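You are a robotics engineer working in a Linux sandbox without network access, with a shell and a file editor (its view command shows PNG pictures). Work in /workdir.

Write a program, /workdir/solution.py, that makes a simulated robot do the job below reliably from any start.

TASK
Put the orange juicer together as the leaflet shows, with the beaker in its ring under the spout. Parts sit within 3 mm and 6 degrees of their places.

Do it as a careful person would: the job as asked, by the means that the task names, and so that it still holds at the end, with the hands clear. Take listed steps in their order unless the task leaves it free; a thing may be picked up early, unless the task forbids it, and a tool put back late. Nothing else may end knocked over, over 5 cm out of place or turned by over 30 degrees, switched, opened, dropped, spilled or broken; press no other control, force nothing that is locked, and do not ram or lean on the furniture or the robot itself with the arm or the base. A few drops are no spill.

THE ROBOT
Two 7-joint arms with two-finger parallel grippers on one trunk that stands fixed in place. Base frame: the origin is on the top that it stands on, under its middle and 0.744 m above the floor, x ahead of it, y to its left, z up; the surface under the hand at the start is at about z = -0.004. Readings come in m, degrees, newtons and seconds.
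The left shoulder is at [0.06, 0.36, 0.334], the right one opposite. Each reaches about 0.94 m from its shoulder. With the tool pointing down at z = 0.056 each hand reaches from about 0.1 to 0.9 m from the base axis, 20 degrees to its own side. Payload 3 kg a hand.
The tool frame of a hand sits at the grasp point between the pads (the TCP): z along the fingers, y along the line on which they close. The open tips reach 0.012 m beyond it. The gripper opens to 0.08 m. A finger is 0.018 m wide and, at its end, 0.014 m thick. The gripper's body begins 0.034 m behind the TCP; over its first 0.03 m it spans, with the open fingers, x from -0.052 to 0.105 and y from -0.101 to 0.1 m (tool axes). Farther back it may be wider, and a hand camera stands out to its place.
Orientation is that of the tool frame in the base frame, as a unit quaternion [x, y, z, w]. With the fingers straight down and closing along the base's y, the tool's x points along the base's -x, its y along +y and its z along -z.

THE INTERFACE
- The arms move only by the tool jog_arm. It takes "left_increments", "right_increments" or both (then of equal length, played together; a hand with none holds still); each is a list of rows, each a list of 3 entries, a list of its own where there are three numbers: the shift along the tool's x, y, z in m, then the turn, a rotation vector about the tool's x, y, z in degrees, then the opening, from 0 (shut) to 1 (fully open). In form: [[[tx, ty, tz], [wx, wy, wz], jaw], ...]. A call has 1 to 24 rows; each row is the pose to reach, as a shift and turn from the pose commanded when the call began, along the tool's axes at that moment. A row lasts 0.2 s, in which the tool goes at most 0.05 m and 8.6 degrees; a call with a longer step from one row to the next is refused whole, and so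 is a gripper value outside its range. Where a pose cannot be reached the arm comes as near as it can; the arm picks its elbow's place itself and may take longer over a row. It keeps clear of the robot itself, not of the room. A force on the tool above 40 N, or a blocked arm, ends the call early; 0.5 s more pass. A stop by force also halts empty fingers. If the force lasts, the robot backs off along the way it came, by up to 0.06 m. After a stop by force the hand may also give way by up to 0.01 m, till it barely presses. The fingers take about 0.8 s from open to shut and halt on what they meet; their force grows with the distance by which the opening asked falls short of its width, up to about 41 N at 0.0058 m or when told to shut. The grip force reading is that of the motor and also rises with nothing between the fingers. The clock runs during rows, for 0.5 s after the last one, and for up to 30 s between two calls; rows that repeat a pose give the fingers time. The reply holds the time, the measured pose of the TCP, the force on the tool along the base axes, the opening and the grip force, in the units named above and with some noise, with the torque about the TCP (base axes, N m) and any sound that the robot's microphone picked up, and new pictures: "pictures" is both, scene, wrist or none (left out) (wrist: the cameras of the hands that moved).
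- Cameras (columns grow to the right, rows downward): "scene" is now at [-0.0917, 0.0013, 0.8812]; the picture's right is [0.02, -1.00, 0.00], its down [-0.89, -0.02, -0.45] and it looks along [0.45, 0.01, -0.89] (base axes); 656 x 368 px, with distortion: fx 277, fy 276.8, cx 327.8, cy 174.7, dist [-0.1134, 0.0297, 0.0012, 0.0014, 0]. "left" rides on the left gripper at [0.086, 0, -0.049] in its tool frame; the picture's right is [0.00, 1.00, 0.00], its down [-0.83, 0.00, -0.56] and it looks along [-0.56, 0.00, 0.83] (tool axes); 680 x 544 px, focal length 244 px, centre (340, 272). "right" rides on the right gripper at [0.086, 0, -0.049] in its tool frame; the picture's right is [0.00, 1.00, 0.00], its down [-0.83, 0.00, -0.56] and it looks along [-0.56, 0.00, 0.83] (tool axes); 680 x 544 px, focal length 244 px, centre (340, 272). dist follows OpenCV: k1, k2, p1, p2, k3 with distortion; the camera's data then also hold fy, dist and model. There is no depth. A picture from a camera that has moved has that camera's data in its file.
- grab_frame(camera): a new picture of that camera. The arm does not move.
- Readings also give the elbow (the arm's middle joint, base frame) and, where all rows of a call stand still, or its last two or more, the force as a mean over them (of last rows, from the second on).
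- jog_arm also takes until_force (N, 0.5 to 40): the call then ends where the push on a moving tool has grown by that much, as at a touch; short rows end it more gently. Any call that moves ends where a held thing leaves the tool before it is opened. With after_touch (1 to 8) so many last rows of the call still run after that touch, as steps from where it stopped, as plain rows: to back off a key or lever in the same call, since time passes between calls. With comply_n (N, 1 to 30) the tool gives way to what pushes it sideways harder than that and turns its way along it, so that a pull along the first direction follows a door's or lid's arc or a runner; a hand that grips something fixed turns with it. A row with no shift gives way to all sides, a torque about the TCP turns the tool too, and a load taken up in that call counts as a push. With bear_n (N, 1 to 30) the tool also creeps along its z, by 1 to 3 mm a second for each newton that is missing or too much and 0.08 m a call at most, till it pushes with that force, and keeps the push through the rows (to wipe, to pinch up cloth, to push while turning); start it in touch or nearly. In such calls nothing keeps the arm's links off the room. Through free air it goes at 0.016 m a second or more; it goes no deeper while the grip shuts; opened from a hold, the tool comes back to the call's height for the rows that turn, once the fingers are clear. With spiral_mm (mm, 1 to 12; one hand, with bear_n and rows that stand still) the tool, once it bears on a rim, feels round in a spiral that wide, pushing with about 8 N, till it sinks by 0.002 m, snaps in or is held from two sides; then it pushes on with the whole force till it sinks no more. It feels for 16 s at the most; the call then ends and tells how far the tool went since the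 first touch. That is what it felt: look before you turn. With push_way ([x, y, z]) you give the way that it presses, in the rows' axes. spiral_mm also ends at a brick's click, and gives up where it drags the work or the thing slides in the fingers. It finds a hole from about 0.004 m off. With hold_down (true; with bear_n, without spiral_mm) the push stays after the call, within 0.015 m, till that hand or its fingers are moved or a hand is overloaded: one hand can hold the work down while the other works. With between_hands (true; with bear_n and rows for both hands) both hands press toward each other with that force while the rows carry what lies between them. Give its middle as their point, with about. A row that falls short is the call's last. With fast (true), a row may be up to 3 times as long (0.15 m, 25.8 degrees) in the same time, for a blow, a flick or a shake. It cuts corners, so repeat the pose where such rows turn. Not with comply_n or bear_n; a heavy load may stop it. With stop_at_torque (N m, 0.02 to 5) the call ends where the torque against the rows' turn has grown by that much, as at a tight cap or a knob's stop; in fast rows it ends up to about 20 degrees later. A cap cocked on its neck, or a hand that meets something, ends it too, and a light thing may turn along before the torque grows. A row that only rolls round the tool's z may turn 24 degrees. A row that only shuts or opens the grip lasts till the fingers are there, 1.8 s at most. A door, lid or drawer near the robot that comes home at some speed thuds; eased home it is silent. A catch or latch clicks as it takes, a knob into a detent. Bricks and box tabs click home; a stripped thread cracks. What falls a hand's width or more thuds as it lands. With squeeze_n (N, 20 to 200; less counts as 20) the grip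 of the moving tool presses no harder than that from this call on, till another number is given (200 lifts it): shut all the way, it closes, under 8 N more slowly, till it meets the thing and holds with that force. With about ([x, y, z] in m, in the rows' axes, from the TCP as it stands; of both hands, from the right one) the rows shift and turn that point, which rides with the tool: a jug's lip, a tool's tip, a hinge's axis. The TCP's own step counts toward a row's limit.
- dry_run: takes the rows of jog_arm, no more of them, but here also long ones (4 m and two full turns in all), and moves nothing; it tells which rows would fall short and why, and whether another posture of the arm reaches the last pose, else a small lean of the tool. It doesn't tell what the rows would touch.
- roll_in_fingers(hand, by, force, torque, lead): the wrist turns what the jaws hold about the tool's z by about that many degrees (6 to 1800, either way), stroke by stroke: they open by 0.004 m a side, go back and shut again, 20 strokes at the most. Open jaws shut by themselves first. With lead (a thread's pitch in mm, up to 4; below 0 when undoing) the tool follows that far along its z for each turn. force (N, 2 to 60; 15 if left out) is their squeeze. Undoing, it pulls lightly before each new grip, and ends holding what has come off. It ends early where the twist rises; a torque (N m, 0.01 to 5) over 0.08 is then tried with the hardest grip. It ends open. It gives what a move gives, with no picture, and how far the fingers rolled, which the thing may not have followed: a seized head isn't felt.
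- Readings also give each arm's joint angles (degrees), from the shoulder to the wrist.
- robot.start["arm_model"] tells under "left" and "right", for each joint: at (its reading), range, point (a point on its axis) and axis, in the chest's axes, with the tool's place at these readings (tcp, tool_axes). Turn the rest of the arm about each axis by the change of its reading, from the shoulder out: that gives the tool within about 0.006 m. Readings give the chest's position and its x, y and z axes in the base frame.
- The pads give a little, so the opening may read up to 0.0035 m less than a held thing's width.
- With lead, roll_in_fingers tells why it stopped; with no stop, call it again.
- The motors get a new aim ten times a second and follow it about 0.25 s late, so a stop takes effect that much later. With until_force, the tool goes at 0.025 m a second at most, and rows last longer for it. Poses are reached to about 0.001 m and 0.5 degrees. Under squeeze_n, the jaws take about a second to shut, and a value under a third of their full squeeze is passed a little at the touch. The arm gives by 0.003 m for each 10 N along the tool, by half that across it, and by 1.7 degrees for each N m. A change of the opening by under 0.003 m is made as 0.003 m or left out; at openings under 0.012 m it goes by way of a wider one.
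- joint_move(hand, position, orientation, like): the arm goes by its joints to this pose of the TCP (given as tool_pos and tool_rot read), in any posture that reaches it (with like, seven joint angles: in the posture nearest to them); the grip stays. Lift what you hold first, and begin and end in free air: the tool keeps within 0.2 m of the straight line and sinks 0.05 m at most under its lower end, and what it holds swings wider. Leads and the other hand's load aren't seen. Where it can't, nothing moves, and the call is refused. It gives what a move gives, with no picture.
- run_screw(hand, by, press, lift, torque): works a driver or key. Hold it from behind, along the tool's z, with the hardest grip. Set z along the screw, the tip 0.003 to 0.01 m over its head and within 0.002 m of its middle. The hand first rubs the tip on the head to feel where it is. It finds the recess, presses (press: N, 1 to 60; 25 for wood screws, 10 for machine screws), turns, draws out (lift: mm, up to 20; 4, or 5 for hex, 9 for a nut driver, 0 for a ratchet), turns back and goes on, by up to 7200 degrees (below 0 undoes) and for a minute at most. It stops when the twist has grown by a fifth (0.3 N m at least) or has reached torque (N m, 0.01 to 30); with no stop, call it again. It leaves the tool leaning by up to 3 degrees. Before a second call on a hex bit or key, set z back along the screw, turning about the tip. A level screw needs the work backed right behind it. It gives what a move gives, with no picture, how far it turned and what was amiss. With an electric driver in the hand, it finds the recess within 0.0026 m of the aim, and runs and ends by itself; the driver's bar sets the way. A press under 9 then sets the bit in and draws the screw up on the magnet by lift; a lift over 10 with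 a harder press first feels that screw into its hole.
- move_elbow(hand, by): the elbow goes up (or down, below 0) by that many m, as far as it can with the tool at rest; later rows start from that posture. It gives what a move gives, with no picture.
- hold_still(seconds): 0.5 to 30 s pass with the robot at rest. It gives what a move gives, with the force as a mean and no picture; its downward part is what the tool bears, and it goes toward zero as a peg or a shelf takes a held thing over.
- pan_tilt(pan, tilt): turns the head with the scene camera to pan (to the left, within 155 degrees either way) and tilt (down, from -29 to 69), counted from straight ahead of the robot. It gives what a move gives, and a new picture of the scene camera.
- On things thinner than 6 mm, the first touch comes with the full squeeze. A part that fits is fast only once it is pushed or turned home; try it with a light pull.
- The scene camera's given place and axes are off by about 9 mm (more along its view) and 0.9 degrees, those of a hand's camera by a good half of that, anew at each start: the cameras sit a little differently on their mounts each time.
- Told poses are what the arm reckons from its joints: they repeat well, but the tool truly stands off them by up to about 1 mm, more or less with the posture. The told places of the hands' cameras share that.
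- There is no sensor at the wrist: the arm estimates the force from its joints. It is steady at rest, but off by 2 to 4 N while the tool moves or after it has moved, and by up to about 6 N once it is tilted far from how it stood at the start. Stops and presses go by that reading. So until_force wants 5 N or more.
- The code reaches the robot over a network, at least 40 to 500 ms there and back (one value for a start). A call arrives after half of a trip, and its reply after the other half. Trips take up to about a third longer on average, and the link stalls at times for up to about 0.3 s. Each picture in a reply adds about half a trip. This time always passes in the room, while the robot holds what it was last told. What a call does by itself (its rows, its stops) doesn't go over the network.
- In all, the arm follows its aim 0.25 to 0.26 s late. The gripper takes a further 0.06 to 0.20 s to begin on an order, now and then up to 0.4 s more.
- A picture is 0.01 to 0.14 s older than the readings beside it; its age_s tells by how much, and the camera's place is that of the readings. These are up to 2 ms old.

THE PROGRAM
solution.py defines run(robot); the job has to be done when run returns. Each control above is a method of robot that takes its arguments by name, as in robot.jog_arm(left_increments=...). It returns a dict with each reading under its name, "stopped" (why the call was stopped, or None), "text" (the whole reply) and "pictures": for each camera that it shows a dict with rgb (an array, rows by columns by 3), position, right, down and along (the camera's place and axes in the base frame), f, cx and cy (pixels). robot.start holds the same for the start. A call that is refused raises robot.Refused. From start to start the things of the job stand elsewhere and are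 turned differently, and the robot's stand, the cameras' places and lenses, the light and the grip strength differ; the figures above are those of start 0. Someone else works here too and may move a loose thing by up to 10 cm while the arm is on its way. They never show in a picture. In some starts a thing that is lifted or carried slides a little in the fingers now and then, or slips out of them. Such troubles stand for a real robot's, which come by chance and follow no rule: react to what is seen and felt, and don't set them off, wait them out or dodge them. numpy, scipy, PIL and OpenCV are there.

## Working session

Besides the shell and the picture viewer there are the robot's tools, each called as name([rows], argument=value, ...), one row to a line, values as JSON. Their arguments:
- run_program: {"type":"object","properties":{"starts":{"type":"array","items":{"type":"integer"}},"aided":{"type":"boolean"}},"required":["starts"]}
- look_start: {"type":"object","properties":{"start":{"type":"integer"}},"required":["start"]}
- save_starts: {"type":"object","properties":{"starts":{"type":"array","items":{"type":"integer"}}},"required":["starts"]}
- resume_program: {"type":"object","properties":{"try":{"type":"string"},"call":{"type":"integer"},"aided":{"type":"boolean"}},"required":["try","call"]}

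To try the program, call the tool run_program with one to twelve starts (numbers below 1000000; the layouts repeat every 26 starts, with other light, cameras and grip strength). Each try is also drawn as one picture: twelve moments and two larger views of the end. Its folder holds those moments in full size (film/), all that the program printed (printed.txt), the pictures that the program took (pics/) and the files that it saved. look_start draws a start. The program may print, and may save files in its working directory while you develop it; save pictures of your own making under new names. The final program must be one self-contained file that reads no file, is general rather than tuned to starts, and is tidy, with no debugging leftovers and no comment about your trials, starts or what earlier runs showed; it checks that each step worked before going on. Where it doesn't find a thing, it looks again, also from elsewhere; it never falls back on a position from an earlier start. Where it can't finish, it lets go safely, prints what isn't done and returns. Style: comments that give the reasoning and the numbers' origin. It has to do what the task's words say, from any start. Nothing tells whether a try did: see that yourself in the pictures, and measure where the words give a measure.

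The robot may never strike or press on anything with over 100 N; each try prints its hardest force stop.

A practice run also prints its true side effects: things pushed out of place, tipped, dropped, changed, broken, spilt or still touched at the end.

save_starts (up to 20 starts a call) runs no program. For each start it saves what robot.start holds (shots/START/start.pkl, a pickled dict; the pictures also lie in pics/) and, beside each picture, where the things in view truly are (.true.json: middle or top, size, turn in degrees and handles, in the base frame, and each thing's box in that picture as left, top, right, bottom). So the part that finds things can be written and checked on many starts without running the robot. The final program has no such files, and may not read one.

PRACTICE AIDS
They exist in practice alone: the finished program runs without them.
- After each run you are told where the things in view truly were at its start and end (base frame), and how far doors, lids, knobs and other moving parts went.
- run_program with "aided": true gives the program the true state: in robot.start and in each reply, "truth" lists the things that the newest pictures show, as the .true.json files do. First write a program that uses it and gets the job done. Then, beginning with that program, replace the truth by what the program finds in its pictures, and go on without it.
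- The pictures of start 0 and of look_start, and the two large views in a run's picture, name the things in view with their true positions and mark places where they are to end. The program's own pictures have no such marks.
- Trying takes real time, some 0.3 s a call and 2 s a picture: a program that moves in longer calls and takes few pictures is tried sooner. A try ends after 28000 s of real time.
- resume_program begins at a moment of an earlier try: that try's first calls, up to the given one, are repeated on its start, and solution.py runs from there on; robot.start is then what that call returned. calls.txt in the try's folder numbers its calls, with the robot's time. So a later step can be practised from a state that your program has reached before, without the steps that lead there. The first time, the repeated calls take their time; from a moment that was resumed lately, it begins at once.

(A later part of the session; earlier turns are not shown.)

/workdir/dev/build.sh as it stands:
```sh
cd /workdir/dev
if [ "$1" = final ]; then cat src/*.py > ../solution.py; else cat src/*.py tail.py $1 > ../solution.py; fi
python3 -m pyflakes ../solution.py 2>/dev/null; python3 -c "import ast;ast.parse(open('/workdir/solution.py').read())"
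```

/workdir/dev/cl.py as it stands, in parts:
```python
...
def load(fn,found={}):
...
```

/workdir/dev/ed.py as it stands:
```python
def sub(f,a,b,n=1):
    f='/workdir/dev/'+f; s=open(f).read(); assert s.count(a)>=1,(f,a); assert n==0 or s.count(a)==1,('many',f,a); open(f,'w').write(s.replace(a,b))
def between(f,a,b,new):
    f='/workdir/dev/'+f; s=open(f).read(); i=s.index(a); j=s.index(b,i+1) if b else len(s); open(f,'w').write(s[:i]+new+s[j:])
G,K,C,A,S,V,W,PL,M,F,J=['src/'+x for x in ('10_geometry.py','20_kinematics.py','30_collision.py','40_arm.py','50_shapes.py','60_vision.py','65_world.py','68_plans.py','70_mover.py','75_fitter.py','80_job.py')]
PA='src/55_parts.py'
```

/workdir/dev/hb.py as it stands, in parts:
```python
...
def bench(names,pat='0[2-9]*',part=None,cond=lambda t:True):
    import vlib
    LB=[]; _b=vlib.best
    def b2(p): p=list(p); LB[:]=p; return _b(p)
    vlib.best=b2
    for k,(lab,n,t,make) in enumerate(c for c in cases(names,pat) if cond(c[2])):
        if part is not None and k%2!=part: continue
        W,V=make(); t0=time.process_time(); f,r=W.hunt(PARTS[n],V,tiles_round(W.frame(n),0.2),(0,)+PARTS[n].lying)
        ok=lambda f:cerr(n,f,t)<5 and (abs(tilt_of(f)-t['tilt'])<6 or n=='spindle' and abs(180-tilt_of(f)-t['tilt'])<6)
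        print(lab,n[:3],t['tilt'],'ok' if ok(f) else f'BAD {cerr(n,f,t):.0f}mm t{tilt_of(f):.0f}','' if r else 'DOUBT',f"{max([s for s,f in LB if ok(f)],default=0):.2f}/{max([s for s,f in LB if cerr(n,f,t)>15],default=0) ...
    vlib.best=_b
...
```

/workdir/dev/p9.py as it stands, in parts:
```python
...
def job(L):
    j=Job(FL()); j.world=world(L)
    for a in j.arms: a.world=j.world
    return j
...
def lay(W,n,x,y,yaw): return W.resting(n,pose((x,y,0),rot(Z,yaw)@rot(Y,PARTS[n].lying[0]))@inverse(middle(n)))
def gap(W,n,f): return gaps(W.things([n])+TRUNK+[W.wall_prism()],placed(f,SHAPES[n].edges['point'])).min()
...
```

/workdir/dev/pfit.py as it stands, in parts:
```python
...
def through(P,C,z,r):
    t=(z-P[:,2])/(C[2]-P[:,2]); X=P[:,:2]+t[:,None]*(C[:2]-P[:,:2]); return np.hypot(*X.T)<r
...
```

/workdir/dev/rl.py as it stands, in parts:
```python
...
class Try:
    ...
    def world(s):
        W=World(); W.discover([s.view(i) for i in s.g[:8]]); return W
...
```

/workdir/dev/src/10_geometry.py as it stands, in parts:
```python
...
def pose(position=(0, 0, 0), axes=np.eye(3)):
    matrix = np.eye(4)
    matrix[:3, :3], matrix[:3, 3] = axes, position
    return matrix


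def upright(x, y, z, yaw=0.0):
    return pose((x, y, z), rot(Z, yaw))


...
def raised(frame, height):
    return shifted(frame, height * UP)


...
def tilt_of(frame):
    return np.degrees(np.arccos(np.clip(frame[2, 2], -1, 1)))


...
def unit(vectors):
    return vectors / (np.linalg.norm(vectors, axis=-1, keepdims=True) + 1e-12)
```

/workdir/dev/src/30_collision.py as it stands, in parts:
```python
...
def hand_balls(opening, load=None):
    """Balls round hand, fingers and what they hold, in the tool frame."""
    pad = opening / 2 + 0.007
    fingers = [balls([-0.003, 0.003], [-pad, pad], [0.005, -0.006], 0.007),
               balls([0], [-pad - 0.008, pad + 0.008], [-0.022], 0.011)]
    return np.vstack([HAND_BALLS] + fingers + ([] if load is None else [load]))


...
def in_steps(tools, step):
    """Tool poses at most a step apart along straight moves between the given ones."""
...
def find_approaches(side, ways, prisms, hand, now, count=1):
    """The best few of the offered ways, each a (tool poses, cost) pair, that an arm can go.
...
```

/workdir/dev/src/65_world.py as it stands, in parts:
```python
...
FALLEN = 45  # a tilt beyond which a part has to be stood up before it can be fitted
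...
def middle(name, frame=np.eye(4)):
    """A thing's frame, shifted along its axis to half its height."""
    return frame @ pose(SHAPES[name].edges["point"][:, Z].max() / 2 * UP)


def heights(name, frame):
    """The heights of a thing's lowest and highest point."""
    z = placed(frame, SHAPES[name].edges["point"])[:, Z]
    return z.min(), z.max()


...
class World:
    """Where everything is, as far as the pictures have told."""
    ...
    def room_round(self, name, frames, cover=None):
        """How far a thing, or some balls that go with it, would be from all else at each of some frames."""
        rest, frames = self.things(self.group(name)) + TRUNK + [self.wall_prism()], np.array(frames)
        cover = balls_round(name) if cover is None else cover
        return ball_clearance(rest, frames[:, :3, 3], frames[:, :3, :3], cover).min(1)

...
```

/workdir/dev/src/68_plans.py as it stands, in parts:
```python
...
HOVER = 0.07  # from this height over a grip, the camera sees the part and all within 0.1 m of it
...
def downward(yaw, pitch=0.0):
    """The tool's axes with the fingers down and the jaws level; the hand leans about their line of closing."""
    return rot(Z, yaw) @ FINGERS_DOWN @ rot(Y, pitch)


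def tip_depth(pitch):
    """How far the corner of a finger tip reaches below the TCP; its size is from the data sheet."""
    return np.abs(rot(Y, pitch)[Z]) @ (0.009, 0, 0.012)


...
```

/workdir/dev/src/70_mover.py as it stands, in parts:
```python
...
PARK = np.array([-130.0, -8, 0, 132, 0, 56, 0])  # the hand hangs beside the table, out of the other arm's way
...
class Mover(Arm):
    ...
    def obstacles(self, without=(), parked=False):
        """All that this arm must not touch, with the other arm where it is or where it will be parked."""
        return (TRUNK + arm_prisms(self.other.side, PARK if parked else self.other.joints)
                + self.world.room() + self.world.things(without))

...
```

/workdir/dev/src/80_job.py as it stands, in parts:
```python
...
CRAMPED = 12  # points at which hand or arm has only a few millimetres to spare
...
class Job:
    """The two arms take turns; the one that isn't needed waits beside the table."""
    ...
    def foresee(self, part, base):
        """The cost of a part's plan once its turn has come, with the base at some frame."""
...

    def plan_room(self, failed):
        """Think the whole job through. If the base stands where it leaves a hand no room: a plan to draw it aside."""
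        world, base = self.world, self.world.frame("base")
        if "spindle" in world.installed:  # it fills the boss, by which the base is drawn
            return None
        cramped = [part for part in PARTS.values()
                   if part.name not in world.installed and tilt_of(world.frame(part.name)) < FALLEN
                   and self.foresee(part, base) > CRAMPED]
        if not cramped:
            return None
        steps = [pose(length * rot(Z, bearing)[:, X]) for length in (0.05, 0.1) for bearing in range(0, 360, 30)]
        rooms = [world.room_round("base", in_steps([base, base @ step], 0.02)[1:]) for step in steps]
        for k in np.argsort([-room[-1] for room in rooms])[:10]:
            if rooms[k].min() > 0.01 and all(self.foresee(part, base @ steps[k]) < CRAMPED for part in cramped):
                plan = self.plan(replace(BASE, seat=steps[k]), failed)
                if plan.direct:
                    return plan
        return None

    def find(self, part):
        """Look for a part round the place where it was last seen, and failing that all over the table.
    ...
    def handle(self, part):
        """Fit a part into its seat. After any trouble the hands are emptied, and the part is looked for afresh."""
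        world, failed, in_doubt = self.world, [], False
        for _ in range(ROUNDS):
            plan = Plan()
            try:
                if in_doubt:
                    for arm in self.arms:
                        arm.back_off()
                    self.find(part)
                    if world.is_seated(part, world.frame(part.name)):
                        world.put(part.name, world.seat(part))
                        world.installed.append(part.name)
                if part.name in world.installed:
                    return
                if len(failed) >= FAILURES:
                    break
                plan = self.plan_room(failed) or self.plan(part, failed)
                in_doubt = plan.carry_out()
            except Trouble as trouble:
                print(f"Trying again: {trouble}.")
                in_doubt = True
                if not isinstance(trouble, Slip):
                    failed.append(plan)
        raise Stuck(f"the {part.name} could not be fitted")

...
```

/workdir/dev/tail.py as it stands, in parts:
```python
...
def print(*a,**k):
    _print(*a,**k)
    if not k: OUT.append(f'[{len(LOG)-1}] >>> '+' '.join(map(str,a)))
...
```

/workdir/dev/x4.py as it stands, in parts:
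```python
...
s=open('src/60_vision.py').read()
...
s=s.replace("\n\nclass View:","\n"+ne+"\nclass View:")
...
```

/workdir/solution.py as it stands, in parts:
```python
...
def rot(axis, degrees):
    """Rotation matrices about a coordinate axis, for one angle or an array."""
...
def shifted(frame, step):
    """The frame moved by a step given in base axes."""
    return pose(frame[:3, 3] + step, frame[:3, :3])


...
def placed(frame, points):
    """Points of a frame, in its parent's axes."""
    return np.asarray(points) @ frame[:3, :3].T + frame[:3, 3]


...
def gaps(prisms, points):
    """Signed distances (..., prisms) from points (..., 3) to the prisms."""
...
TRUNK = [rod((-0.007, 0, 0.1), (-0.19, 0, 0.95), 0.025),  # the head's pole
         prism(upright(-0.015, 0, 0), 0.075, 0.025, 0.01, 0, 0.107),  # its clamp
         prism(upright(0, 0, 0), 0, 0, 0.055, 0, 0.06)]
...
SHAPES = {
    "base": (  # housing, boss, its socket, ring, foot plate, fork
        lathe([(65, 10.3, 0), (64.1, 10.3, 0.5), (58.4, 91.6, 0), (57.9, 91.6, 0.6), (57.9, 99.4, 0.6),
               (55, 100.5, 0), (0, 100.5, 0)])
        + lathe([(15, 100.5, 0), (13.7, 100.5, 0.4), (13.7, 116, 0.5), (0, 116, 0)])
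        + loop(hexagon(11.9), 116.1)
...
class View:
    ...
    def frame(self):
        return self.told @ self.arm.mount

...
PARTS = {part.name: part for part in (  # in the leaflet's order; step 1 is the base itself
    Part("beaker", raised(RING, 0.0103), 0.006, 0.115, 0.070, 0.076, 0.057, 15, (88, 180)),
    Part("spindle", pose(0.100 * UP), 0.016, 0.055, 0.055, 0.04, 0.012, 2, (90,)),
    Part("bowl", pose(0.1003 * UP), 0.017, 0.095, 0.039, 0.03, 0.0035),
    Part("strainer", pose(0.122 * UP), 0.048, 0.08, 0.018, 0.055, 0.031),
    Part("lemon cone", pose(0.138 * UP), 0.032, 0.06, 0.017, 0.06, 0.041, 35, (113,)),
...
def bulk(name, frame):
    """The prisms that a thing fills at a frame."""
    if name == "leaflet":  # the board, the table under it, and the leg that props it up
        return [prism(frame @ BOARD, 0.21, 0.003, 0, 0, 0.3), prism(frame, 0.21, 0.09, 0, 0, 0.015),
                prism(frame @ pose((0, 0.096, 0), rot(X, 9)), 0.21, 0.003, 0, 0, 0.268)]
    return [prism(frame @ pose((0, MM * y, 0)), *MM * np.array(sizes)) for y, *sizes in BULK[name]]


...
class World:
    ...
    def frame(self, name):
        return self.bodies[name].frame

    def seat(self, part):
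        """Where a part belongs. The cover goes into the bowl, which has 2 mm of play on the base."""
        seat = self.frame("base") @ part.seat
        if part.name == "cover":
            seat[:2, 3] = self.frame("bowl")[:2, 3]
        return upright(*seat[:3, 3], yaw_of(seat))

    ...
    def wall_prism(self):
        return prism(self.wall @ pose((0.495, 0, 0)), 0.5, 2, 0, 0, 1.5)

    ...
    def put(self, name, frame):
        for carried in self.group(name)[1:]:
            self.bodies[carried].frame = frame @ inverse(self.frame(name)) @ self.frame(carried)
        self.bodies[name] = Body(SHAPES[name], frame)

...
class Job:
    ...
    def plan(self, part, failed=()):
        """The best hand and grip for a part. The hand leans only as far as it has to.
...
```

View /tmp/m.png

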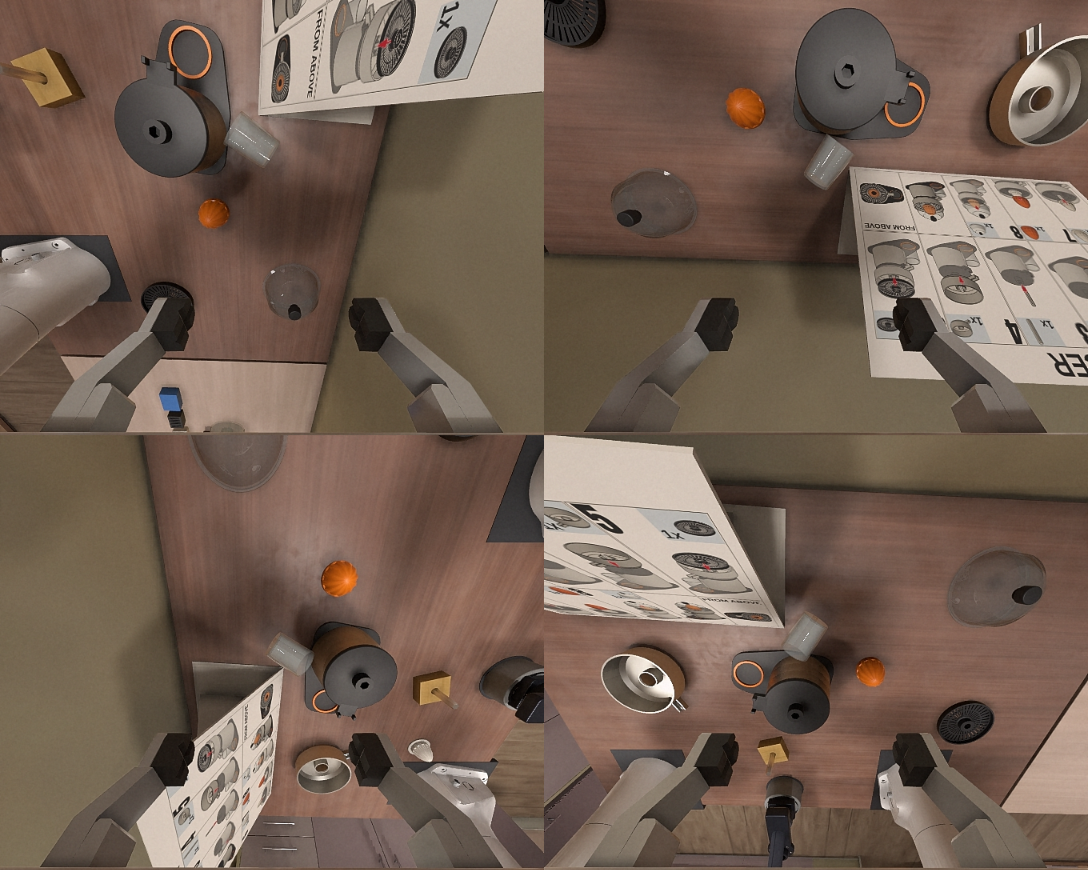

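```bash
cd /workdir/dev; grep -l "plan_rescue\|plan_room\|\.plan(" *.py; for f in $(grep -l "plan_rescue\|plan_room\|\.plan(" *.py | xargs ls -t | grep -v "tail\|e_" | head -3); do echo "## $f"; cat $f | cut -c1-240; done
```

```text
e3.py
e5.py
p9.py
tail.py
## p9.py
from p2 import *
class FL:
    def __init__(s): s.start={f'{a}_grip_width':0.08 for a in SIDES}
def job(L):
    j=Job(FL()); j.world=world(L)
    for a in j.arms: a.world=j.world
    return j
def desc(j,p):
    if p.cost==np.inf: return 'NONE'
    f=j.world.frame(p.part.name); t=f@p.grip; e=putting(p.part,p.grip)
    return f"{p.cost:.1f} {p.arm.side[0]} pitch {np.degrees(np.arcsin(t[2,0])):.0f}/{np.degrees(np.arcsin(e[2,0])):.0f} skew {np.degrees(np.arcsin(min(1,abs(p.grip[2,1])))):.0f} at {p.grip[2,3]*1000:.0f} z {(t[2,3]-j.world.table)*1000:.0f} 
def lay(W,n,x,y,yaw): return W.resting(n,pose((x,y,0),rot(Z,yaw)@rot(Y,PARTS[n].lying[0]))@inverse(middle(n)))
def gap(W,n,f): return gaps(W.things([n])+TRUNK+[W.wall_prism()],placed(f,SHAPES[n].edges['point'])).min()
if __name__=='__main__':
  rng=np.random.default_rng(int(sys.argv[1])); roll=int(sys.argv[2])
  for n in sys.argv[4:]:
    for _ in range(int(sys.argv[3])):
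        L=int(rng.integers(26)); j=job(L); W=j.world
        if len(W.bodies)<10: continue
        for m in list(PARTS)[:list(PARTS).index(n)]: W.put(m,W.seat(PARTS[m])); W.installed.append(m)
        p0=W.frame(n)[:2,3]
        while True:
            yaw=rng.uniform(0,360); f=lay(W,n,*p0+rng.normal(size=2)*0.08,yaw)
            if gap(W,n,f)>0 and f[0,3]>0: break
        if roll:
            d=rot(Z,yaw+90)[:,0]*0.003
            if d[0]<0: d=-d
            while gap(W,n,f)>0.001 and abs(f[1,3])<0.55: f=shifted(f,d)
        W.put(n,f); t0=time.process_time(); p=j.plan(PARTS[n])
        near=min([(gaps(q,placed(f,SHAPES[n].edges['point'])).min(),k) for k,q in [('wall',[W.wall_prism()]),('trunk',TRUNK)]+[(k,bulk(k,b.frame)) for k,b in W.bodies.items() if k!=n]])
        print(n[:3],L,f[:2,3].round(2),f'{wrapped(yaw-yaw_of(W.wall)):.0f} {near[1][:5]} {near[0]*1000:.0f}:',desc(j,p),round(time.process_time()-t0),flush=True)
## e5.py
def _run(robot):
    job=Job(robot); job.begin(); world=job.world
    rng=np.random.default_rng(int(abs(world.frame('base')[0,3])*1e7))
    k=int(rng.choice([0,0,0,1,2,3,4,5])); parts=list(PARTS.values()); cases=[]
    for i,part in enumerate(parts):
        try:
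            if i<k: job.handle(part); continue
            plan=job.plan(part); arm=plan.arm; arm.other.park()
            if not arm.grasp(part,plan.grip) and not arm.grasp(part,plan.grip): continue
            try:
                arm.lift()
                for _ in range(8):
                    r=rng.choice([rng.uniform(0,0.03),rng.uniform(0.03,0.12),rng.uniform(0.08,0.2)]); a=rng.uniform(0,360)
                    f=shifted(world.seat(part),r*rot(Z,a)[:,0]); f[2,3]=max(f[2,3]+part.lift,0.13) if i==k else [0.13,0.13,0.19,0.19,0.19,0.2][k]
                    if arm.go([([s@arm.grip],0) for s in alike(part,f)]): break
                f=arm.held; arm.part=None
            except Slip as s: f=s.frame; arm.rise(0.1)
            arm.set_jaws(FULL_OPENING); arm.rise(0.04); i0=len(LOG)
            arm.look_round(*f[:2,3])
            cases.append((part.name,f,i0,len(LOG),{n:b.frame for n,b in world.bodies.items()},list(world.installed),world.table,world.wall))
            P('DROP',part.name,k,TR[part.name]['centre'],TR[part.name]['tilt'])
        except Trouble as t:
            P('TROUBLE',t)
            for arm in job.arms: arm.part=None; arm.set_jaws(FULL_OPENING); arm.rise(0.05)
            if i<k: k=i
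    pickle.dump(cases,open('cases.pkl','wb'))
## e3.py
def _run(robot):
    j=Job(robot); j.begin(); w=j.world; b=w.frame('base')
    j.make_room()
    if apart(b,w.frame('base'))<0.01:
        steps = [pose(0.1 * rot(Z, bearing)[:, X]) for bearing in (0,180,30,150,-30,-150)]
        st=max(steps,key=lambda s:w.room_round('base',np.array([b@s]))[0]); t=replace(BASE,seat=st); p=j.plan(t); p.arm.other.park(); p.arm.grasp(t,p.grip) and p.arm.drag()
    print(err('base',w.frame('base')),TR['base']['tilt'])
```

```bash
cd /workdir/dev; cat p2.py | head -30 | cut -c1-240; export OMP_NUM_THREADS=1; (timeout 500 python3 p9.py 1 0 25 beaker spindle > /tmp/a.txt 2>&1 &) ; timeout 500 python3 p9.py 2 0 25 "lemon cone" "orange cone" > /tmp/b.txt 2>&1; sleep 5; wc -l /tmp/a.txt /tmp/b.txt; grep -h "NONE\|Error" /tmp/a.txt /tmp/b.txt; head -5 /tmp/a.txt
```

```text
import glob,pickle,time,sys
exec(''.join(open(f).read() for f in sorted(glob.glob('src/*.py'))))
from vlib import NAMES,tframe
T=pickle.load(open('truths.pkl','rb')); WALL={**pickle.load(open('walls0.pkl','rb')),**pickle.load(open('walls1.pkl','rb'))}
def world(L):
    W=World(); F={NAMES[n]:tframe(t) for n,t in T[L].items() if n in NAMES}; W.table=F['base'][2,3]; F['holder']=raised(F['spindle'],-0.005)
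    if 'lemon cone' not in F: F['lemon cone']=upright(0.189,0.482,W.table) if L==9 else None
    for n,f in sorted(F.items(),key=lambda x:x[0]):
        if f is not None: W.put(n,f)
    W.wall=WALL.get(L,upright(F['leaflet'][0,3]+0.11,0,0)); return W
if __name__=='__main__':
  for L in range(int(sys.argv[1]),26,2):
    W=world(L); out=[]
    for n,part in PARTS.items():
        if n not in W.bodies: out.append(n+'?'); continue
        res=[]; seat=W.seat(PARTS[n]); pk={}; pt={}
        for s in SIDES:
            body=TRUNK+arm_prisms([x for x in SIDES if x!=s][0],PARK)+W.room(); hand=hand_balls(part.opening)
            for pitch in PITCHES[:1 if n=='bowl' else 9]:
                for g in grips(part,pitch):
                    p=find_approaches(s,ways_to_pick(part,W.frame(n),g),body+W.things([n]),hand,PARK)
                    q=find_approaches(s,ways_to_seat(part,seat,g),body+W.things([n]+W.installed[1:]),hand,PARK)
                    fl=lambda a:'*' if abs(a.joints[4])>70 else ''
                    if p: pk[s[0]+str(pitch)+fl(p[0])]=1
                    if q: pt[s[0]+str(pitch)+fl(q[0])]=1
                    if p and q: res.append((round(p[0].cost+q[0].cost+abs(pitch)/10,1),f'{s[0]}{pitch}{fl(p[0])}/{fl(q[0])}'))
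        res.sort(); res=list({k:c for c,k in res[::-1]}.items()); res.sort(key=lambda x:x[1])
        if not res or res[0][1]>4.5 or '*' in res[0][0]: out.append(f"\n   {n} {W.frame(n)[:2,3].round(2)} "+(' '.join(f'{k}:{c}' for k,c in res[:5]) if res else f'NONE pick {list(pk)} put {list(pt)}'))
        W.put(n,seat); W.installed.append(n)
    if out: print(L,*out,flush=True)
  49 /tmp/a.txt
  50 /tmp/b.txt
  99 total
bea 12 [ 0.6  -0.07] -50 leafl 18: NONE 1
spi 18 [0.18 0.29] -87 base 18: NONE 2
lem 25 [0.13 0.23] 71 trunk 21: NONE 2
ora 24 [0.44 0.08] -4 leafl 13: NONE 1
bea 12 [ 0.54 -0.19] -16 wall 88: 5.2 r pitch -10/70 skew 0 at 38 z 34 w 56/76 end 8 0
bea 13 [ 0.35 -0.09] 112 base 31: 3.5 r pitch 40/-48 skew 0 at 64 z 29 w 58/78 end 0 0
bea 6 [0.59 0.08] -166 base 71: 4.3 l pitch 40/-48 skew 0 at 64 z 35 w 58/78 end 0 0
bea 10 [ 0.14 -0.14] -173 trunk 69: 6.1 l pitch -10/70 skew 0 at 38 z 34 w 56/76 end 8 0
bea 3 [ 0.56 -0.16] 164 cover 55: 5.4 r pitch 20/-58 skew 0 at 64 z 35 w 58/78 end 10 0
```

```bash
cd /workdir/dev; cp -r src src_ctx9; cp ../solution.py solution_ctx9_final.py; cat > n1.py <<'E'
# collect boxed-in cases
from p9 import *
def setup(L,n):
    j=job(L); W=j.world
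    if len(W.bodies)<10: return None
    for m in list(PARTS)[:list(PARTS).index(n)]: W.put(m,W.seat(PARTS[m])); W.installed.append(m)
    return j
def nearest(W,n,f): return ' '.join(f'{k[:5]} {g*1000:.0f}' for g,k in sorted([(gaps(q,placed(f,SHAPES[n].edges['point'])).min(),k) for k,q in [('wall',[W.wall_prism()]),('trunk',TRUNK)]+[(k,bulk(k,b.frame)) for k,b in W.bodies.items() if k!=n]])[:2])
if __name__=='__main__':
    rng=np.random.default_rng(int(sys.argv[1])); out=[]; N={}; t0=time.time()
    while time.time()-t0<420:
        n=str(rng.choice(['beaker','beaker','spindle','lemon cone','orange cone'])); L=int(rng.integers(26)); j=setup(L,n)
        if not j: continue
        W=j.world; s=rng.uniform()**2; p0=(1-s)*W.frame(n)[:2,3]+s*W.frame('base')[:2,3]
        for _ in range(100):
            yaw=rng.uniform(0,360); f=lay(W,n,*p0+rng.normal(size=2)*0.05,yaw)
            if gap(W,n,f)>0 and f[0,3]>0: break
        else: continue
        d=rot(Z,yaw+90*rng.choice([-1,1]) if n=='beaker' else rng.uniform(0,360))[:,0]*0.003
        for _ in range(int(rng.exponential(0.15 if n=='beaker' else 0.06)/0.003)):
            if gap(W,n,shifted(f,d))<0.0 or abs(f[1,3])>0.55 or f[0,3]<0.02: break
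            f=shifted(f,d)
        W.put(n,f); p=j.plan(PARTS[n]); N.setdefault(n,[0,0])[0]+=1
        if p.cost==np.inf: N[n][1]+=1; out.append((L,n,f))
    print(N); pickle.dump(out,open(f'boxed{sys.argv[1]}.pkl','wb'))
E
export OMP_NUM_THREADS=1; (python3 n1.py 0 > /tmp/a.txt 2>&1 &) ; python3 n1.py 1; sleep 6; cat /tmp/a.txt
```

```text
{'spindle': [101, 13], 'lemon cone': [75, 6], 'beaker': [189, 11], 'orange cone': [94, 2]}
{'orange cone': [74, 2], 'beaker': [181, 12], 'lemon cone': [91, 13], 'spindle': [86, 12]}
```

```bash
cd /workdir/dev; cat > n2.py <<'E'
from n1 import *
C=pickle.load(open('boxed0.pkl','rb'))+pickle.load(open('boxed1.pkl','rb')); C.sort(key=lambda c:c[1])
def ways_to_nudge(world,name):
    frame=world.frame(name); centre=middle(name,frame)[:3,3]; points=placed(frame,SHAPES[name].edges['point'])-centre
    for bearing,length in product(range(0,360,15),(0.03,0.07)):
        way=rot(Z,bearing)[:,X]
        room=world.room_round(name,in_steps([frame,shifted(frame,length*way)],0.01))
        if room.min()<min(room[0],0)-0.002: continue
        ahead,aside,_=(points@rot(Z,bearing)).T
        behind=ahead[np.abs(aside)<0.02].min()-0.022
        for yaw,pitch in product(range(0,360,30),(-45,-20,0,20,45)):
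            z=max(centre[Z],heights(name,frame)[0]+tip_depth(pitch)+0.003)
            start=shifted(pose((*centre[:2],z),downward(bearing+yaw,pitch)),behind*way)
            yield [raised(start,HOVER),start,shifted(start,(length+0.01)*way)],abs(pitch)/30-100*room[-1]
if __name__=='__main__':
  for L,n,f in C[int(sys.argv[1])::2]:
    j=setup(L,n); W=j.world; W.put(n,f); out=[]; t0=time.process_time()
    for k in range(4):
        ways=list(ways_to_nudge(W,n))
        F=sum((find_approaches(a.side,ways,a.obstacles([n],parked=True),hand_balls(0),PARK) for a in j.arms),[])
        if not F: out.append('NO'); break
        a=min(F,key=lambda a:a.cost); d=(a.tools[2]-a.tools[1])[:3,3]; d-=0.01*unit(d); W.put(n,shifted(W.frame(n),d)); out.append(f'{np.linalg.norm(d)*100:.0f}')
        if j.plan(PARTS[n]).cost<np.inf: out.append('ok'); break
    print(n[:3],L,f[:2,3].round(2),nearest(W,n,f),':',*out,f'{time.process_time()-t0:.0f}s',flush=True)
E
export OMP_NUM_THREADS=1; (timeout 550 python3 n2.py 0 > /tmp/a.txt 2>&1 &) ; timeout 550 python3 n2.py 1 > /tmp/b.txt 2>&1; sleep 20; sort /tmp/a.txt /tmp/b.txt
```

```text
bea 12 [ 0.45 -0.1 ] base 2 leafl 5 : NO 1s
bea 12 [ 0.57 -0.04] leafl 0 wall 60 : 3 NO 4s
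bea 12 [ 0.59 -0.  ] leafl 0 wall 45 : NO 2s
bea 12 [ 0.84 -0.23] wall 0 leafl 183 : NO 2s
bea 12 [0.59 0.1 ] leafl 0 wall 49 : NO 2s
bea 13 [0.5  0.08] base 2 leafl 10 : NO 0s
bea 16 [ 0.61 -0.02] wall 0 leafl 91 : 3 NO 4s
bea 16 [ 0.72 -0.25] wall 0 cover 192 : NO 2s
bea 16 [ 0.75 -0.1 ] wall 0 leafl 196 : NO 2s
bea 18 [0.14 0.09] base 8 trunk 16 : NO 1s
bea 19 [ 1.14 -0.05] wall 0 leafl 579 : NO 2s
bea 20 [0.5  0.24] leafl 0 bowl 98 : NO 2s
bea 20 [1.01 0.21] wall 0 leafl 302 : NO 2s
bea 21 [ 0.09 -0.07] trunk 1 base 9 : NO 0s
bea 23 [0.57 0.08] leafl 0 base 54 : NO 2s
bea 3 [ 0.76 -0.19] wall 0 orang 254 : NO 2s
bea 3 [0.54 0.16] leafl 0 base 57 : 3 NO 4s
bea 3 [0.82 0.01] wall 0 leafl 217 : NO 2s
bea 6 [ 0.68 -0.  ] wall 0 leafl 139 : 3 NO 4s
bea 6 [ 0.69 -0.02] wall 0 leafl 158 : 3 NO 4s
bea 6 [0.48 0.27] leafl 0 holde 83 : 3 ok 2s
bea 6 [0.64 0.28] leafl 0 wall 5 : NO 2s
bea 7 [0.55 0.29] leafl 0 wall 104 : NO 2s
lem 11 [0.55 0.37] leafl 0 wall 144 : NO 2s
lem 13 [0.45 0.16] leafl 0 base 93 : 3 NO 6s
lem 13 [0.48 0.19] leafl 0 base 121 : NO 2s
lem 13 [0.58 0.09] leafl 9 base 34 : NO 1s
lem 15 [0.54 0.23] leafl 0 base 116 : NO 2s
lem 17 [0.47 0.09] base 0 leafl 21 : NO 0s
lem 18 [0.65 0.32] leafl 0 wall 72 : NO 2s
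lem 18 [0.77 0.01] wall 0 leafl 166 : NO 2s
lem 2 [0.46 0.12] base 2 leafl 44 : NO 1s
lem 2 [0.47 0.14] base 2 leafl 31 : NO 1s
lem 20 [0.21 0.18] holde 0 base 0 : 3 ok 3s
lem 21 [0.12 0.21] trunk 38 base 51 : 3 ok 3s
lem 24 [0.35 0.11] orang 2 base 29 : 3 NO 3s
lem 25 [0.07 0.22] trunk 1 base 54 : NO 1s
lem 25 [0.11 0.25] trunk 1 base 60 : NO 1s
lem 25 [0.13 0.2 ] base 0 bowl 59 : NO 1s
lem 25 [0.14 0.24] trunk 26 base 49 : 3 NO 4s
lem 25 [0.14 0.27] trunk 1 base 71 : NO 1s
lem 9 [0.19 0.26] base 1 holde 18 : NO 0s
ora 17 [0.47 0.1 ] base 2 leafl 11 : NO 1s
ora 18 [0.12 0.2 ] base 27 trunk 33 : NO 1s
ora 3 [0.5  0.15] base 2 leafl 28 : NO 1s
ora 7 [0.43 0.12] base 16 leafl 20 : NO 1s
spi 11 [ 0.27 -0.01] base 2 lemon 34 : NO 1s
spi 15 [ 0.27 -0.  ] base 1 orang 74 : NO 1s
spi 15 [0.08 0.04] trunk 4 holde 55 : NO 2s
spi 16 [0.2  0.16] base 1 holde 13 : NO 1s
spi 17 [0.45 0.12] orang 1 base 7 : NO 0s
spi 18 [0.15 0.22] base 11 trunk 61 : NO 1s
spi 19 [0.24 0.21] base 1 holde 17 : NO 1s
spi 19 [0.25 0.15] base 5 orang 51 : 3 ok 3s
spi 19 [0.42 0.21] holde 2 base 2 : NO 0s
spi 19 [0.42 0.21] leafl 0 base 2 : NO 0s
spi 2 [0.14 0.29] trunk 1 bowl 37 : NO 2s
spi 2 [0.3  0.19] holde 0 base 1 : NO 2s
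spi 20 [ 0.3  -0.01] base 20 orang 27 : 3 3 NO 6s
spi 20 [0.15 0.21] lemon 0 trunk 2 : NO 1s
spi 20 [0.18 0.14] base 1 holde 6 : NO 1s
spi 20 [0.31 0.16] base 5 holde 8 : NO 1s
spi 21 [ 0.13 -0.04] base 0 trunk 61 : 3 3 NO 7s
spi 23 [0.49 0.04] base 2 leafl 29 : NO 0s
spi 25 [0.08 0.05] trunk 1 base 19 : NO 1s
spi 3 [0.14 0.3 ] holde 0 trunk 0 : NO 1s
spi 3 [0.21 0.27] trunk 17 holde 21 : 3 NO 4s
spi 9 [0.2  0.26] base 0 holde 39 : NO 1s
spi 9 [0.24 0.33] holde 0 trunk 13 : NO 2s
spi 9 [0.25 0.28] base 14 holde 19 : 3 NO 4s
spi 9 [0.29 0.26] base 2 holde 46 : NO 1s
```

```bash
cd /workdir/dev; cat > e_.py <<'E'
from ed import *
sub(J,'''    def plan_room(self, failed):
        """Think the whole job through. If the base stands where it leaves a hand no room: a plan to draw it aside."""
''','''    def plan_room(self, part, failed):
        """Think the whole job through. If the base stands where it leaves a hand no room: a plan to draw it aside.

        While the part in question lies on its side, all that counts is that a hand can get to it.
        The base keeps 0.01 m from everything, and moves steadily away from what is nearer already.
        """
''')
sub(J,'''        cramped = [part for part in PARTS.values()
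                   if part.name not in world.installed and tilt_of(world.frame(part.name)) < FALLEN
                   and self.foresee(part, base) > CRAMPED]
''','''        standing = [name for name in PARTS if name not in world.installed and tilt_of(world.frame(name)) < FALLEN]
        names, limit = (standing, CRAMPED) if part.name in standing else ([part.name], np.inf)
        cramped = [PARTS[name] for name in names if self.foresee(PARTS[name], base) >= limit]
''')
sub(J,'''in_steps([base, base @ step], 0.02)[1:]) for step in steps]''','''in_steps([base, base @ step], 0.02)) for step in steps]''')
sub(J,'''            if rooms[k].min() > 0.01 and all(self.foresee(part, base @ steps[k]) < CRAMPED for part in cramped):
''','''            free = (rooms[k][1:] > np.minimum(rooms[k][:-1] + 0.001, 0.01)).all()
            if free and all(self.foresee(other, base @ steps[k]) < limit for other in cramped):
''')
sub(J,'self.plan_room(failed)','self.plan_room(part, failed)')
E
python3 e_.py; cat > n3.py <<'E'
from n1 import *
C=pickle.load(open('boxed0.pkl','rb'))+pickle.load(open('boxed1.pkl','rb')); C.sort(key=lambda c:c[1])
C=[c for c in C if c[1] in('beaker','spindle') and c[2][0,3]<0.62]
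j=setup(12,'beaker'); C+=[(12,'beaker',lay(j.world,'beaker',0.481,-0.071,y)) for y in (135,145,155)]
for L,n,f in C[int(sys.argv[1])::2]:
    j=setup(L,n); W=j.world; W.put(n,f); t0=time.process_time(); p=j.plan_room(PARTS[n],[])
    print(n[:3],L,f[:2,3].round(2),nearest(W,n,f),':',p and (W.frame('base')[:2,:2]@p.part.seat[:2,3]).round(2),f'{time.process_time()-t0:.0f}s',flush=True)
E
export OMP_NUM_THREADS=1; (timeout 550 python3 n3.py 0 > /tmp/a.txt 2>&1 &) ; timeout 550 python3 n3.py 1 > /tmp/b.txt 2>&1; sleep 30; sort /tmp/a.txt /tmp/b.txt
```

```text
bea 12 [ 0.45 -0.1 ] base 2 leafl 5 : [-0.05  0.01] 1s
bea 12 [ 0.51 -0.09] base 1 leafl 12 : [-0.05  0.01] 1s
bea 12 [ 0.51 -0.09] base 2 leafl 14 : [-0.05  0.01] 1s
bea 12 [ 0.51 -0.1 ] base 0 leafl 9 : [-0.05  0.01] 1s
bea 12 [ 0.57 -0.04] leafl 0 wall 60 : None 5s
bea 12 [ 0.59 -0.  ] leafl 0 wall 45 : None 5s
bea 12 [0.59 0.1 ] leafl 0 wall 49 : None 5s
bea 13 [0.5  0.08] base 2 leafl 10 : [-0.07 -0.08] 3s
bea 16 [ 0.61 -0.02] wall 0 leafl 91 : None 5s
bea 18 [0.14 0.09] base 8 trunk 16 : [ 0.08 -0.06] 1s
bea 20 [0.5  0.24] leafl 0 bowl 98 : None 5s
bea 21 [ 0.09 -0.07] trunk 1 base 9 : [0.03 0.04] 2s
bea 23 [0.57 0.08] leafl 0 base 54 : None 4s
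bea 3 [0.54 0.16] leafl 0 base 57 : None 5s
bea 6 [0.48 0.27] leafl 0 holde 83 : None 7s
bea 7 [0.55 0.29] leafl 0 wall 104 : None 7s
spi 11 [ 0.27 -0.01] base 2 lemon 34 : [ 0.05 -0.09] 3s
spi 15 [ 0.27 -0.  ] base 1 orang 74 : [-0.03  0.04] 3s
spi 15 [0.08 0.04] trunk 4 holde 55 : None 17s
spi 16 [0.2  0.16] base 1 holde 13 : [ 0.04 -0.02] 5s
spi 17 [0.45 0.12] orang 1 base 7 : [-0.04 -0.02] 4s
spi 18 [0.15 0.22] base 11 trunk 61 : [ 0.04 -0.09] 3s
spi 19 [0.24 0.21] base 1 holde 17 : [ 0.04 -0.09] 4s
spi 19 [0.25 0.15] base 5 orang 51 : [ 0.08 -0.06] 3s
spi 19 [0.42 0.21] holde 2 base 2 : [ 0.04 -0.09] 4s
spi 19 [0.42 0.21] leafl 0 base 2 : [ 0.04 -0.09] 4s
spi 2 [0.14 0.29] trunk 1 bowl 37 : None 20s
spi 2 [0.3  0.19] holde 0 base 1 : [ 0.09 -0.04] 5s
spi 20 [ 0.3  -0.01] base 20 orang 27 : [-0.1  0. ] 3s
spi 20 [0.15 0.21] lemon 0 trunk 2 : None 17s
spi 20 [0.18 0.14] base 1 holde 6 : [ 0.1 -0. ] 5s
spi 20 [0.31 0.16] base 5 holde 8 : [-0.1  0. ] 5s
spi 21 [ 0.13 -0.04] base 0 trunk 61 : [-0.02  0.05] 5s
spi 23 [0.49 0.04] base 2 leafl 29 : None 2s
spi 25 [0.08 0.05] trunk 1 base 19 : None 24s
spi 3 [0.14 0.3 ] holde 0 trunk 0 : None 20s
spi 3 [0.21 0.27] trunk 17 holde 21 : None 19s
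spi 9 [0.2  0.26] base 0 holde 39 : [ 0.05 -0.09] 3s
spi 9 [0.24 0.33] holde 0 trunk 13 : None 24s
spi 9 [0.25 0.28] base 14 holde 19 : [ 0.05 -0.09] 8s
spi 9 [0.29 0.26] base 2 holde 46 : [ 0.05 -0.09] 3s
```

```bash
cd /workdir/dev; cat > e8.py <<'E'

_search=World.search
def search(w,name,*a,**k):
    if name=='beaker' and w.wall is None: return 1, upright(0.49,-0.08,w.table)
    return _search(w,name,*a,**k)
World.search=search
_begin=Job.begin
def begin(s):
    _begin(s); s.find(PARTS['beaker'])
Job.begin=begin
E
sh build.sh e8.py; tail -3 ../runs/038_start246/calls.txt | cut -c1-150
```

```text
159 448.1 s joint_move
160 449.9 s joint_move
161 453.1 s joint_move
```

resume_program(try="038_start246", call=160, aided=true)

```text
start 246: the program ran to its end; ended at 1345 s after 502 calls; force stops 0; side effects: none; picture: runs/039_start246/film.png
truly, at the start (base frame, m): juicer base middle [0.378, -0.018, 0.057], turned 169.0 degrees; juice beaker middle [0.546, -0.1, 0.037], turned 5.0 degrees; drive spindle middle [0.169, 0.016, 0.039], turned -75.0 degrees; juicer bowl middle [0.37, 0.251, 0.022], turned -65.0 degrees; pulp strainer middle [0.253, -0.449, 0.007], turned -3.0 degrees; lemon cone middle [0.132, 0.204, 0.021], turned 174.0 degrees; orange cone middle [0.397, -0.205, 0.026], turned 161.0 degrees; dust cover middle [0.56, -0.396, 0.043], turned -21.0 degrees; leaflet middle [0.599, 0.172, 0.132], turned -94.0 degrees
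truly, at the end (base frame, m): juicer base middle [0.333, -0.007, 0.057], turned 168.0 degrees; juice beaker middle [0.347, 0.059, 0.047], turned 55.0 degrees; juicer bowl middle [0.328, -0.033, 0.122], turned 169.0 degrees; pulp strainer middle [0.326, -0.047, 0.129], turned 28.0 degrees; orange cone middle [0.325, -0.048, 0.167], turned 93.0 degrees; dust cover middle [0.326, -0.047, 0.181], turned -75.0 degrees
The beaker is in its place.
Trying again: the spindle slipped out of the fingers.
The spindle is in its place.
The bowl is in its place.
The strainer is in its place.
The lemon cone is in its place.
The orange cone is in its place.
The cover is in its place.
The juicer is put together.
```

```bash
cd /workdir/dev; sh build.sh; python3 lint.py; cat rs.sh seg.sh
```

```text
once: ['__add__']
no doc: []
long: [] lines 2253
for d in /workdir/runs/$1*; do echo "== ${d##*/}"; grep -h "HUNT\|RESCUE\|>>> Try\|>>> The.*stays\|CANNOT\|Trace" $d/dev.txt | sed 's/>>> Trying again: the/!/; s/ out of the fingers//; s/ level True//; s/level False/LEANS/; s/ score//; s/ share//; s/\.[0-9]*\]/]/g; s/  */ /g; s/ cone//; s/pitch //; s/\.00//g' | cut -c1-${2:-120} | uniq -f1; done
# seg.sh TRY from to
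awk -F'[][]' -v a=$2 -v b=$3 '$2+0>=a && $2+0<=b && /^\[/' /workdir/runs/*$1/dev.txt | grep -v "STOPPED\|spiral" | cut -c1-${4:-170}
```

run_program(starts=[247,249,250,271,275,297])

```text
start 247: the program ran to its end; ended at 770 s after 419 calls; force stops 0; side effects: none; picture: runs/040_start247/film.png
truly, at the start (base frame, m): juicer base middle [0.509, -0.035, 0.052], turned -101.0 degrees; juice beaker middle [0.296, -0.017, 0.032], turned -109.0 degrees; drive spindle middle [0.246, 0.141, 0.034], turned -125.0 degrees; juicer bowl middle [0.265, 0.323, 0.017], turned -111.0 degrees; pulp strainer middle [0.229, -0.305, 0.002], turned -162.0 degrees; lemon cone middle [0.386, 0.139, 0.016], turned -20.0 degrees; orange cone middle [0.118, -0.058, 0.021], turned -60.0 degrees; dust cover middle [0.593, -0.247, 0.038], turned 140.0 degrees; leaflet middle [0.564, 0.322, 0.127], turned -90.0 degrees
truly, at the end (base frame, m): juicer base middle [0.509, -0.035, 0.052], turned -101.0 degrees; juice beaker middle [0.442, -0.023, 0.042], turned -68.0 degrees; juicer bowl middle [0.533, -0.04, 0.117], turned -100.0 degrees; pulp strainer middle [0.549, -0.043, 0.124], turned -45.0 degrees; orange cone middle [0.55, -0.043, 0.162], turned 154.0 degrees; dust cover middle [0.549, -0.042, 0.176], turned -12.0 degrees
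The beaker is in its place.
The spindle is in its place.
Trying again: the bowl slipped out of the fingers.
The bowl is in its place.
The strainer is in its place.
The lemon cone is in its place.
Trying again: the orange cone slipped out of the fingers.
Trying again: the orange cone is not plainly seen in its seat.
The orange cone is in its place.
The cover is in its place.
The juicer is put together.

start 249: the program ran to its end; ended at 565 s after 380 calls; force stops 0; side effects: none; picture: runs/040_start249/film.png
truly, at the start (base frame, m): juicer base middle [0.338, 0.073, 0.049], turned 93.0 degrees; juice beaker middle [0.101, -0.073, 0.028], turned 50.0 degrees; drive spindle middle [0.152, 0.106, 0.031], turned -89.0 degrees; juicer bowl middle [0.331, 0.406, 0.013], turned 39.0 degrees; pulp strainer middle [0.142, -0.224, -0.001], turned 96.0 degrees; lemon cone middle [0.421, 0.211, 0.012], turned 144.0 degrees; orange cone middle [0.213, -0.097, 0.018], turned -129.0 degrees; dust cover middle [0.456, -0.224, 0.035], turned 23.0 degrees; leaflet middle [0.615, 0.305, 0.123], turned -96.0 degrees
truly, at the end (base frame, m): juicer base middle [0.338, 0.073, 0.049], turned 93.0 degrees; juice beaker middle [0.408, 0.076, 0.038], turned 67.0 degrees; juicer bowl middle [0.314, 0.072, 0.113], turned 93.0 degrees; pulp strainer middle [0.299, 0.071, 0.121], turned -77.0 degrees; orange cone middle [0.298, 0.071, 0.159], turned -54.0 degrees; dust cover middle [0.3, 0.072, 0.173], turned 174.0 degrees
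The beaker is in its place.
The spindle is in its place.
The bowl is in its place.
Trying again: the strainer has swung round in the fingers.
The strainer is in its place.
The lemon cone is in its place.
The orange cone is in its place.
The cover is in its place.
The juicer is put together.

start 250: the program ran to its end; ended at 613 s after 367 calls; force stops 0; side effects: none; picture: runs/040_start250/film.png
truly, at the start (base frame, m): juicer base middle [0.3, 0.039, 0.052], turned 94.0 degrees; juice beaker middle [0.437, -0.127, 0.031], turned -109.0 degrees; drive spindle middle [0.253, 0.166, 0.034], turned -78.0 degrees; juicer bowl middle [0.277, 0.353, 0.016], turned -168.0 degrees; pulp strainer middle [0.165, -0.16, 0.002], turned 8.0 degrees; lemon cone middle [0.36, 0.204, 0.015], turned 3.0 degrees; orange cone middle [0.334, -0.124, 0.021], turned 59.0 degrees; dust cover middle [0.417, -0.405, 0.038], turned 28.0 degrees; leaflet middle [0.551, 0.299, 0.126], turned -90.0 degrees
truly, at the end (base frame, m): juicer base middle [0.3, 0.039, 0.052], turned 94.0 degrees; juice beaker middle [0.369, 0.045, 0.041], turned -91.0 degrees; drive spindle middle [0.26, 0.037, 0.129], turned 153.0 degrees; juicer bowl middle [0.276, 0.038, 0.116], turned 94.0 degrees; pulp strainer middle [0.261, 0.037, 0.124], turned 12.0 degrees; lemon cone middle [0.26, 0.037, 0.153], turned 151.0 degrees; orange cone middle [0.26, 0.037, 0.162], turned 75.0 degrees; dust cover middle [0.261, 0.037, 0.176], turned 138.0 degrees
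Trying again: the beaker slipped out of the fingers.
The beaker is in its place.
The spindle is in its place.
Trying again: the bowl is not plainly seen where it was.
Trying again: the bowl is not plainly seen in its seat.
The bowl is in its place.
The strainer is in its place.
The lemon cone is in its place.
The orange cone is in its place.
The cover is in its place.
The juicer is put together.

start 271: the program ran to its end; ended at 849 s after 560 calls; force stops 0; side effects: none; picture: runs/040_start271/film.png
truly, at the start (base frame, m): juicer base middle [0.303, -0.089, 0.051], turned -89.0 degrees; juice beaker middle [0.398, -0.251, 0.03], turned 24.0 degrees; drive spindle middle [0.215, 0.048, 0.033], turned -76.0 degrees; juicer bowl middle [0.276, 0.308, 0.015], turned -109.0 degrees; pulp strainer middle [0.259, -0.395, 0.001], turned -171.0 degrees; lemon cone middle [0.316, 0.055, 0.014], turned -23.0 degrees; orange cone middle [0.566, 0.013, 0.02], turned -60.0 degrees; dust cover middle [0.608, -0.258, 0.037], turned -128.0 degrees; leaflet middle [0.591, 0.289, 0.125], turned -88.0 degrees; spindle holder middle [0.215, 0.048, 0.005], turned -76.0 degrees
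truly, at the end (base frame, m): juicer base middle [0.303, -0.089, 0.051], turned -89.0 degrees; juice beaker middle [0.235, -0.091, 0.04], turned 64.0 degrees; juicer bowl middle [0.329, -0.088, 0.115], turned -88.0 degrees; pulp strainer middle [0.344, -0.088, 0.123], turned 176.0 degrees; orange cone middle [0.345, -0.088, 0.161], turned -96.0 degrees; dust cover middle [0.345, -0.087, 0.175], turned 77.0 degrees
The beaker is in its place.
Trying again: the spindle slipped out of the fingers.
The spindle is in its place.
The bowl is in its place.
Trying again: the left hand can't get to the strainer.
The strainer is in its place.
The lemon cone is in its place.
The orange cone is in its place.
Trying again: the cover slipped out of the fingers.
The cover is in its place.
The juicer is put together.

start 275: the program ran to its end; ended at 735 s after 407 calls; force stops 0; side effects: none; picture: runs/040_start275/film.png
truly, at the start (base frame, m): juicer base middle [0.338, 0.073, 0.049], turned 93.0 degrees; juice beaker middle [0.101, -0.073, 0.028], turned 50.0 degrees; drive spindle middle [0.152, 0.106, 0.031], turned -89.0 degrees; juicer bowl middle [0.331, 0.406, 0.013], turned 39.0 degrees; pulp strainer middle [0.142, -0.224, -0.001], turned 96.0 degrees; lemon cone middle [0.421, 0.212, 0.012], turned 144.0 degrees; orange cone middle [0.213, -0.097, 0.018], turned -129.0 degrees; dust cover middle [0.456, -0.224, 0.035], turned 23.0 degrees; leaflet middle [0.615, 0.305, 0.123], turned -96.0 degrees
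truly, at the end (base frame, m): juicer base middle [0.338, 0.073, 0.049], turned 93.0 degrees; juice beaker middle [0.407, 0.077, 0.038], turned 70.0 degrees; juicer bowl middle [0.313, 0.072, 0.113], turned 92.0 degrees; pulp strainer middle [0.298, 0.072, 0.121], turned 118.0 degrees; orange cone middle [0.297, 0.072, 0.159], turned -70.0 degrees; dust cover middle [0.299, 0.071, 0.173], turned -175.0 degrees
The beaker is in its place.
The spindle is in its place.
The bowl is in its place.
Trying again: the strainer has swung round in the fingers.
The strainer is in its place.
The lemon cone is in its place.
The orange cone is in its place.
The cover is in its place.
The juicer is put together.

start 297: the program ran to its end; ended at 548 s after 390 calls; force stops 0; side effects: none; picture: runs/040_start297/film.png
truly, at the start (base frame, m): juicer base middle [0.303, -0.089, 0.051], turned -89.0 degrees; juice beaker middle [0.398, -0.251, 0.03], turned 24.0 degrees; drive spindle middle [0.215, 0.048, 0.033], turned -76.0 degrees; juicer bowl middle [0.276, 0.308, 0.015], turned -109.0 degrees; pulp strainer middle [0.259, -0.395, 0.001], turned -171.0 degrees; lemon cone middle [0.316, 0.055, 0.014], turned -23.0 degrees; orange cone middle [0.566, 0.013, 0.02], turned -60.0 degrees; dust cover middle [0.608, -0.258, 0.037], turned -128.0 degrees; leaflet middle [0.591, 0.289, 0.125], turned -88.0 degrees
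truly, at the end (base frame, m): juicer base middle [0.303, -0.089, 0.051], turned -89.0 degrees; juice beaker middle [0.234, -0.091, 0.04], turned 61.0 degrees; juicer bowl middle [0.328, -0.088, 0.115], turned -88.0 degrees; pulp strainer middle [0.344, -0.088, 0.123], turned -30.0 degrees; orange cone middle [0.344, -0.088, 0.161], turned -109.0 degrees; dust cover middle [0.344, -0.087, 0.175], turned -127.0 degrees
The beaker is in its place.
The spindle is in its place.
The bowl is in its place.
The strainer is in its place.
The lemon cone is in its place.
The orange cone is in its place.
The cover is in its place.
The juicer is put together.
```

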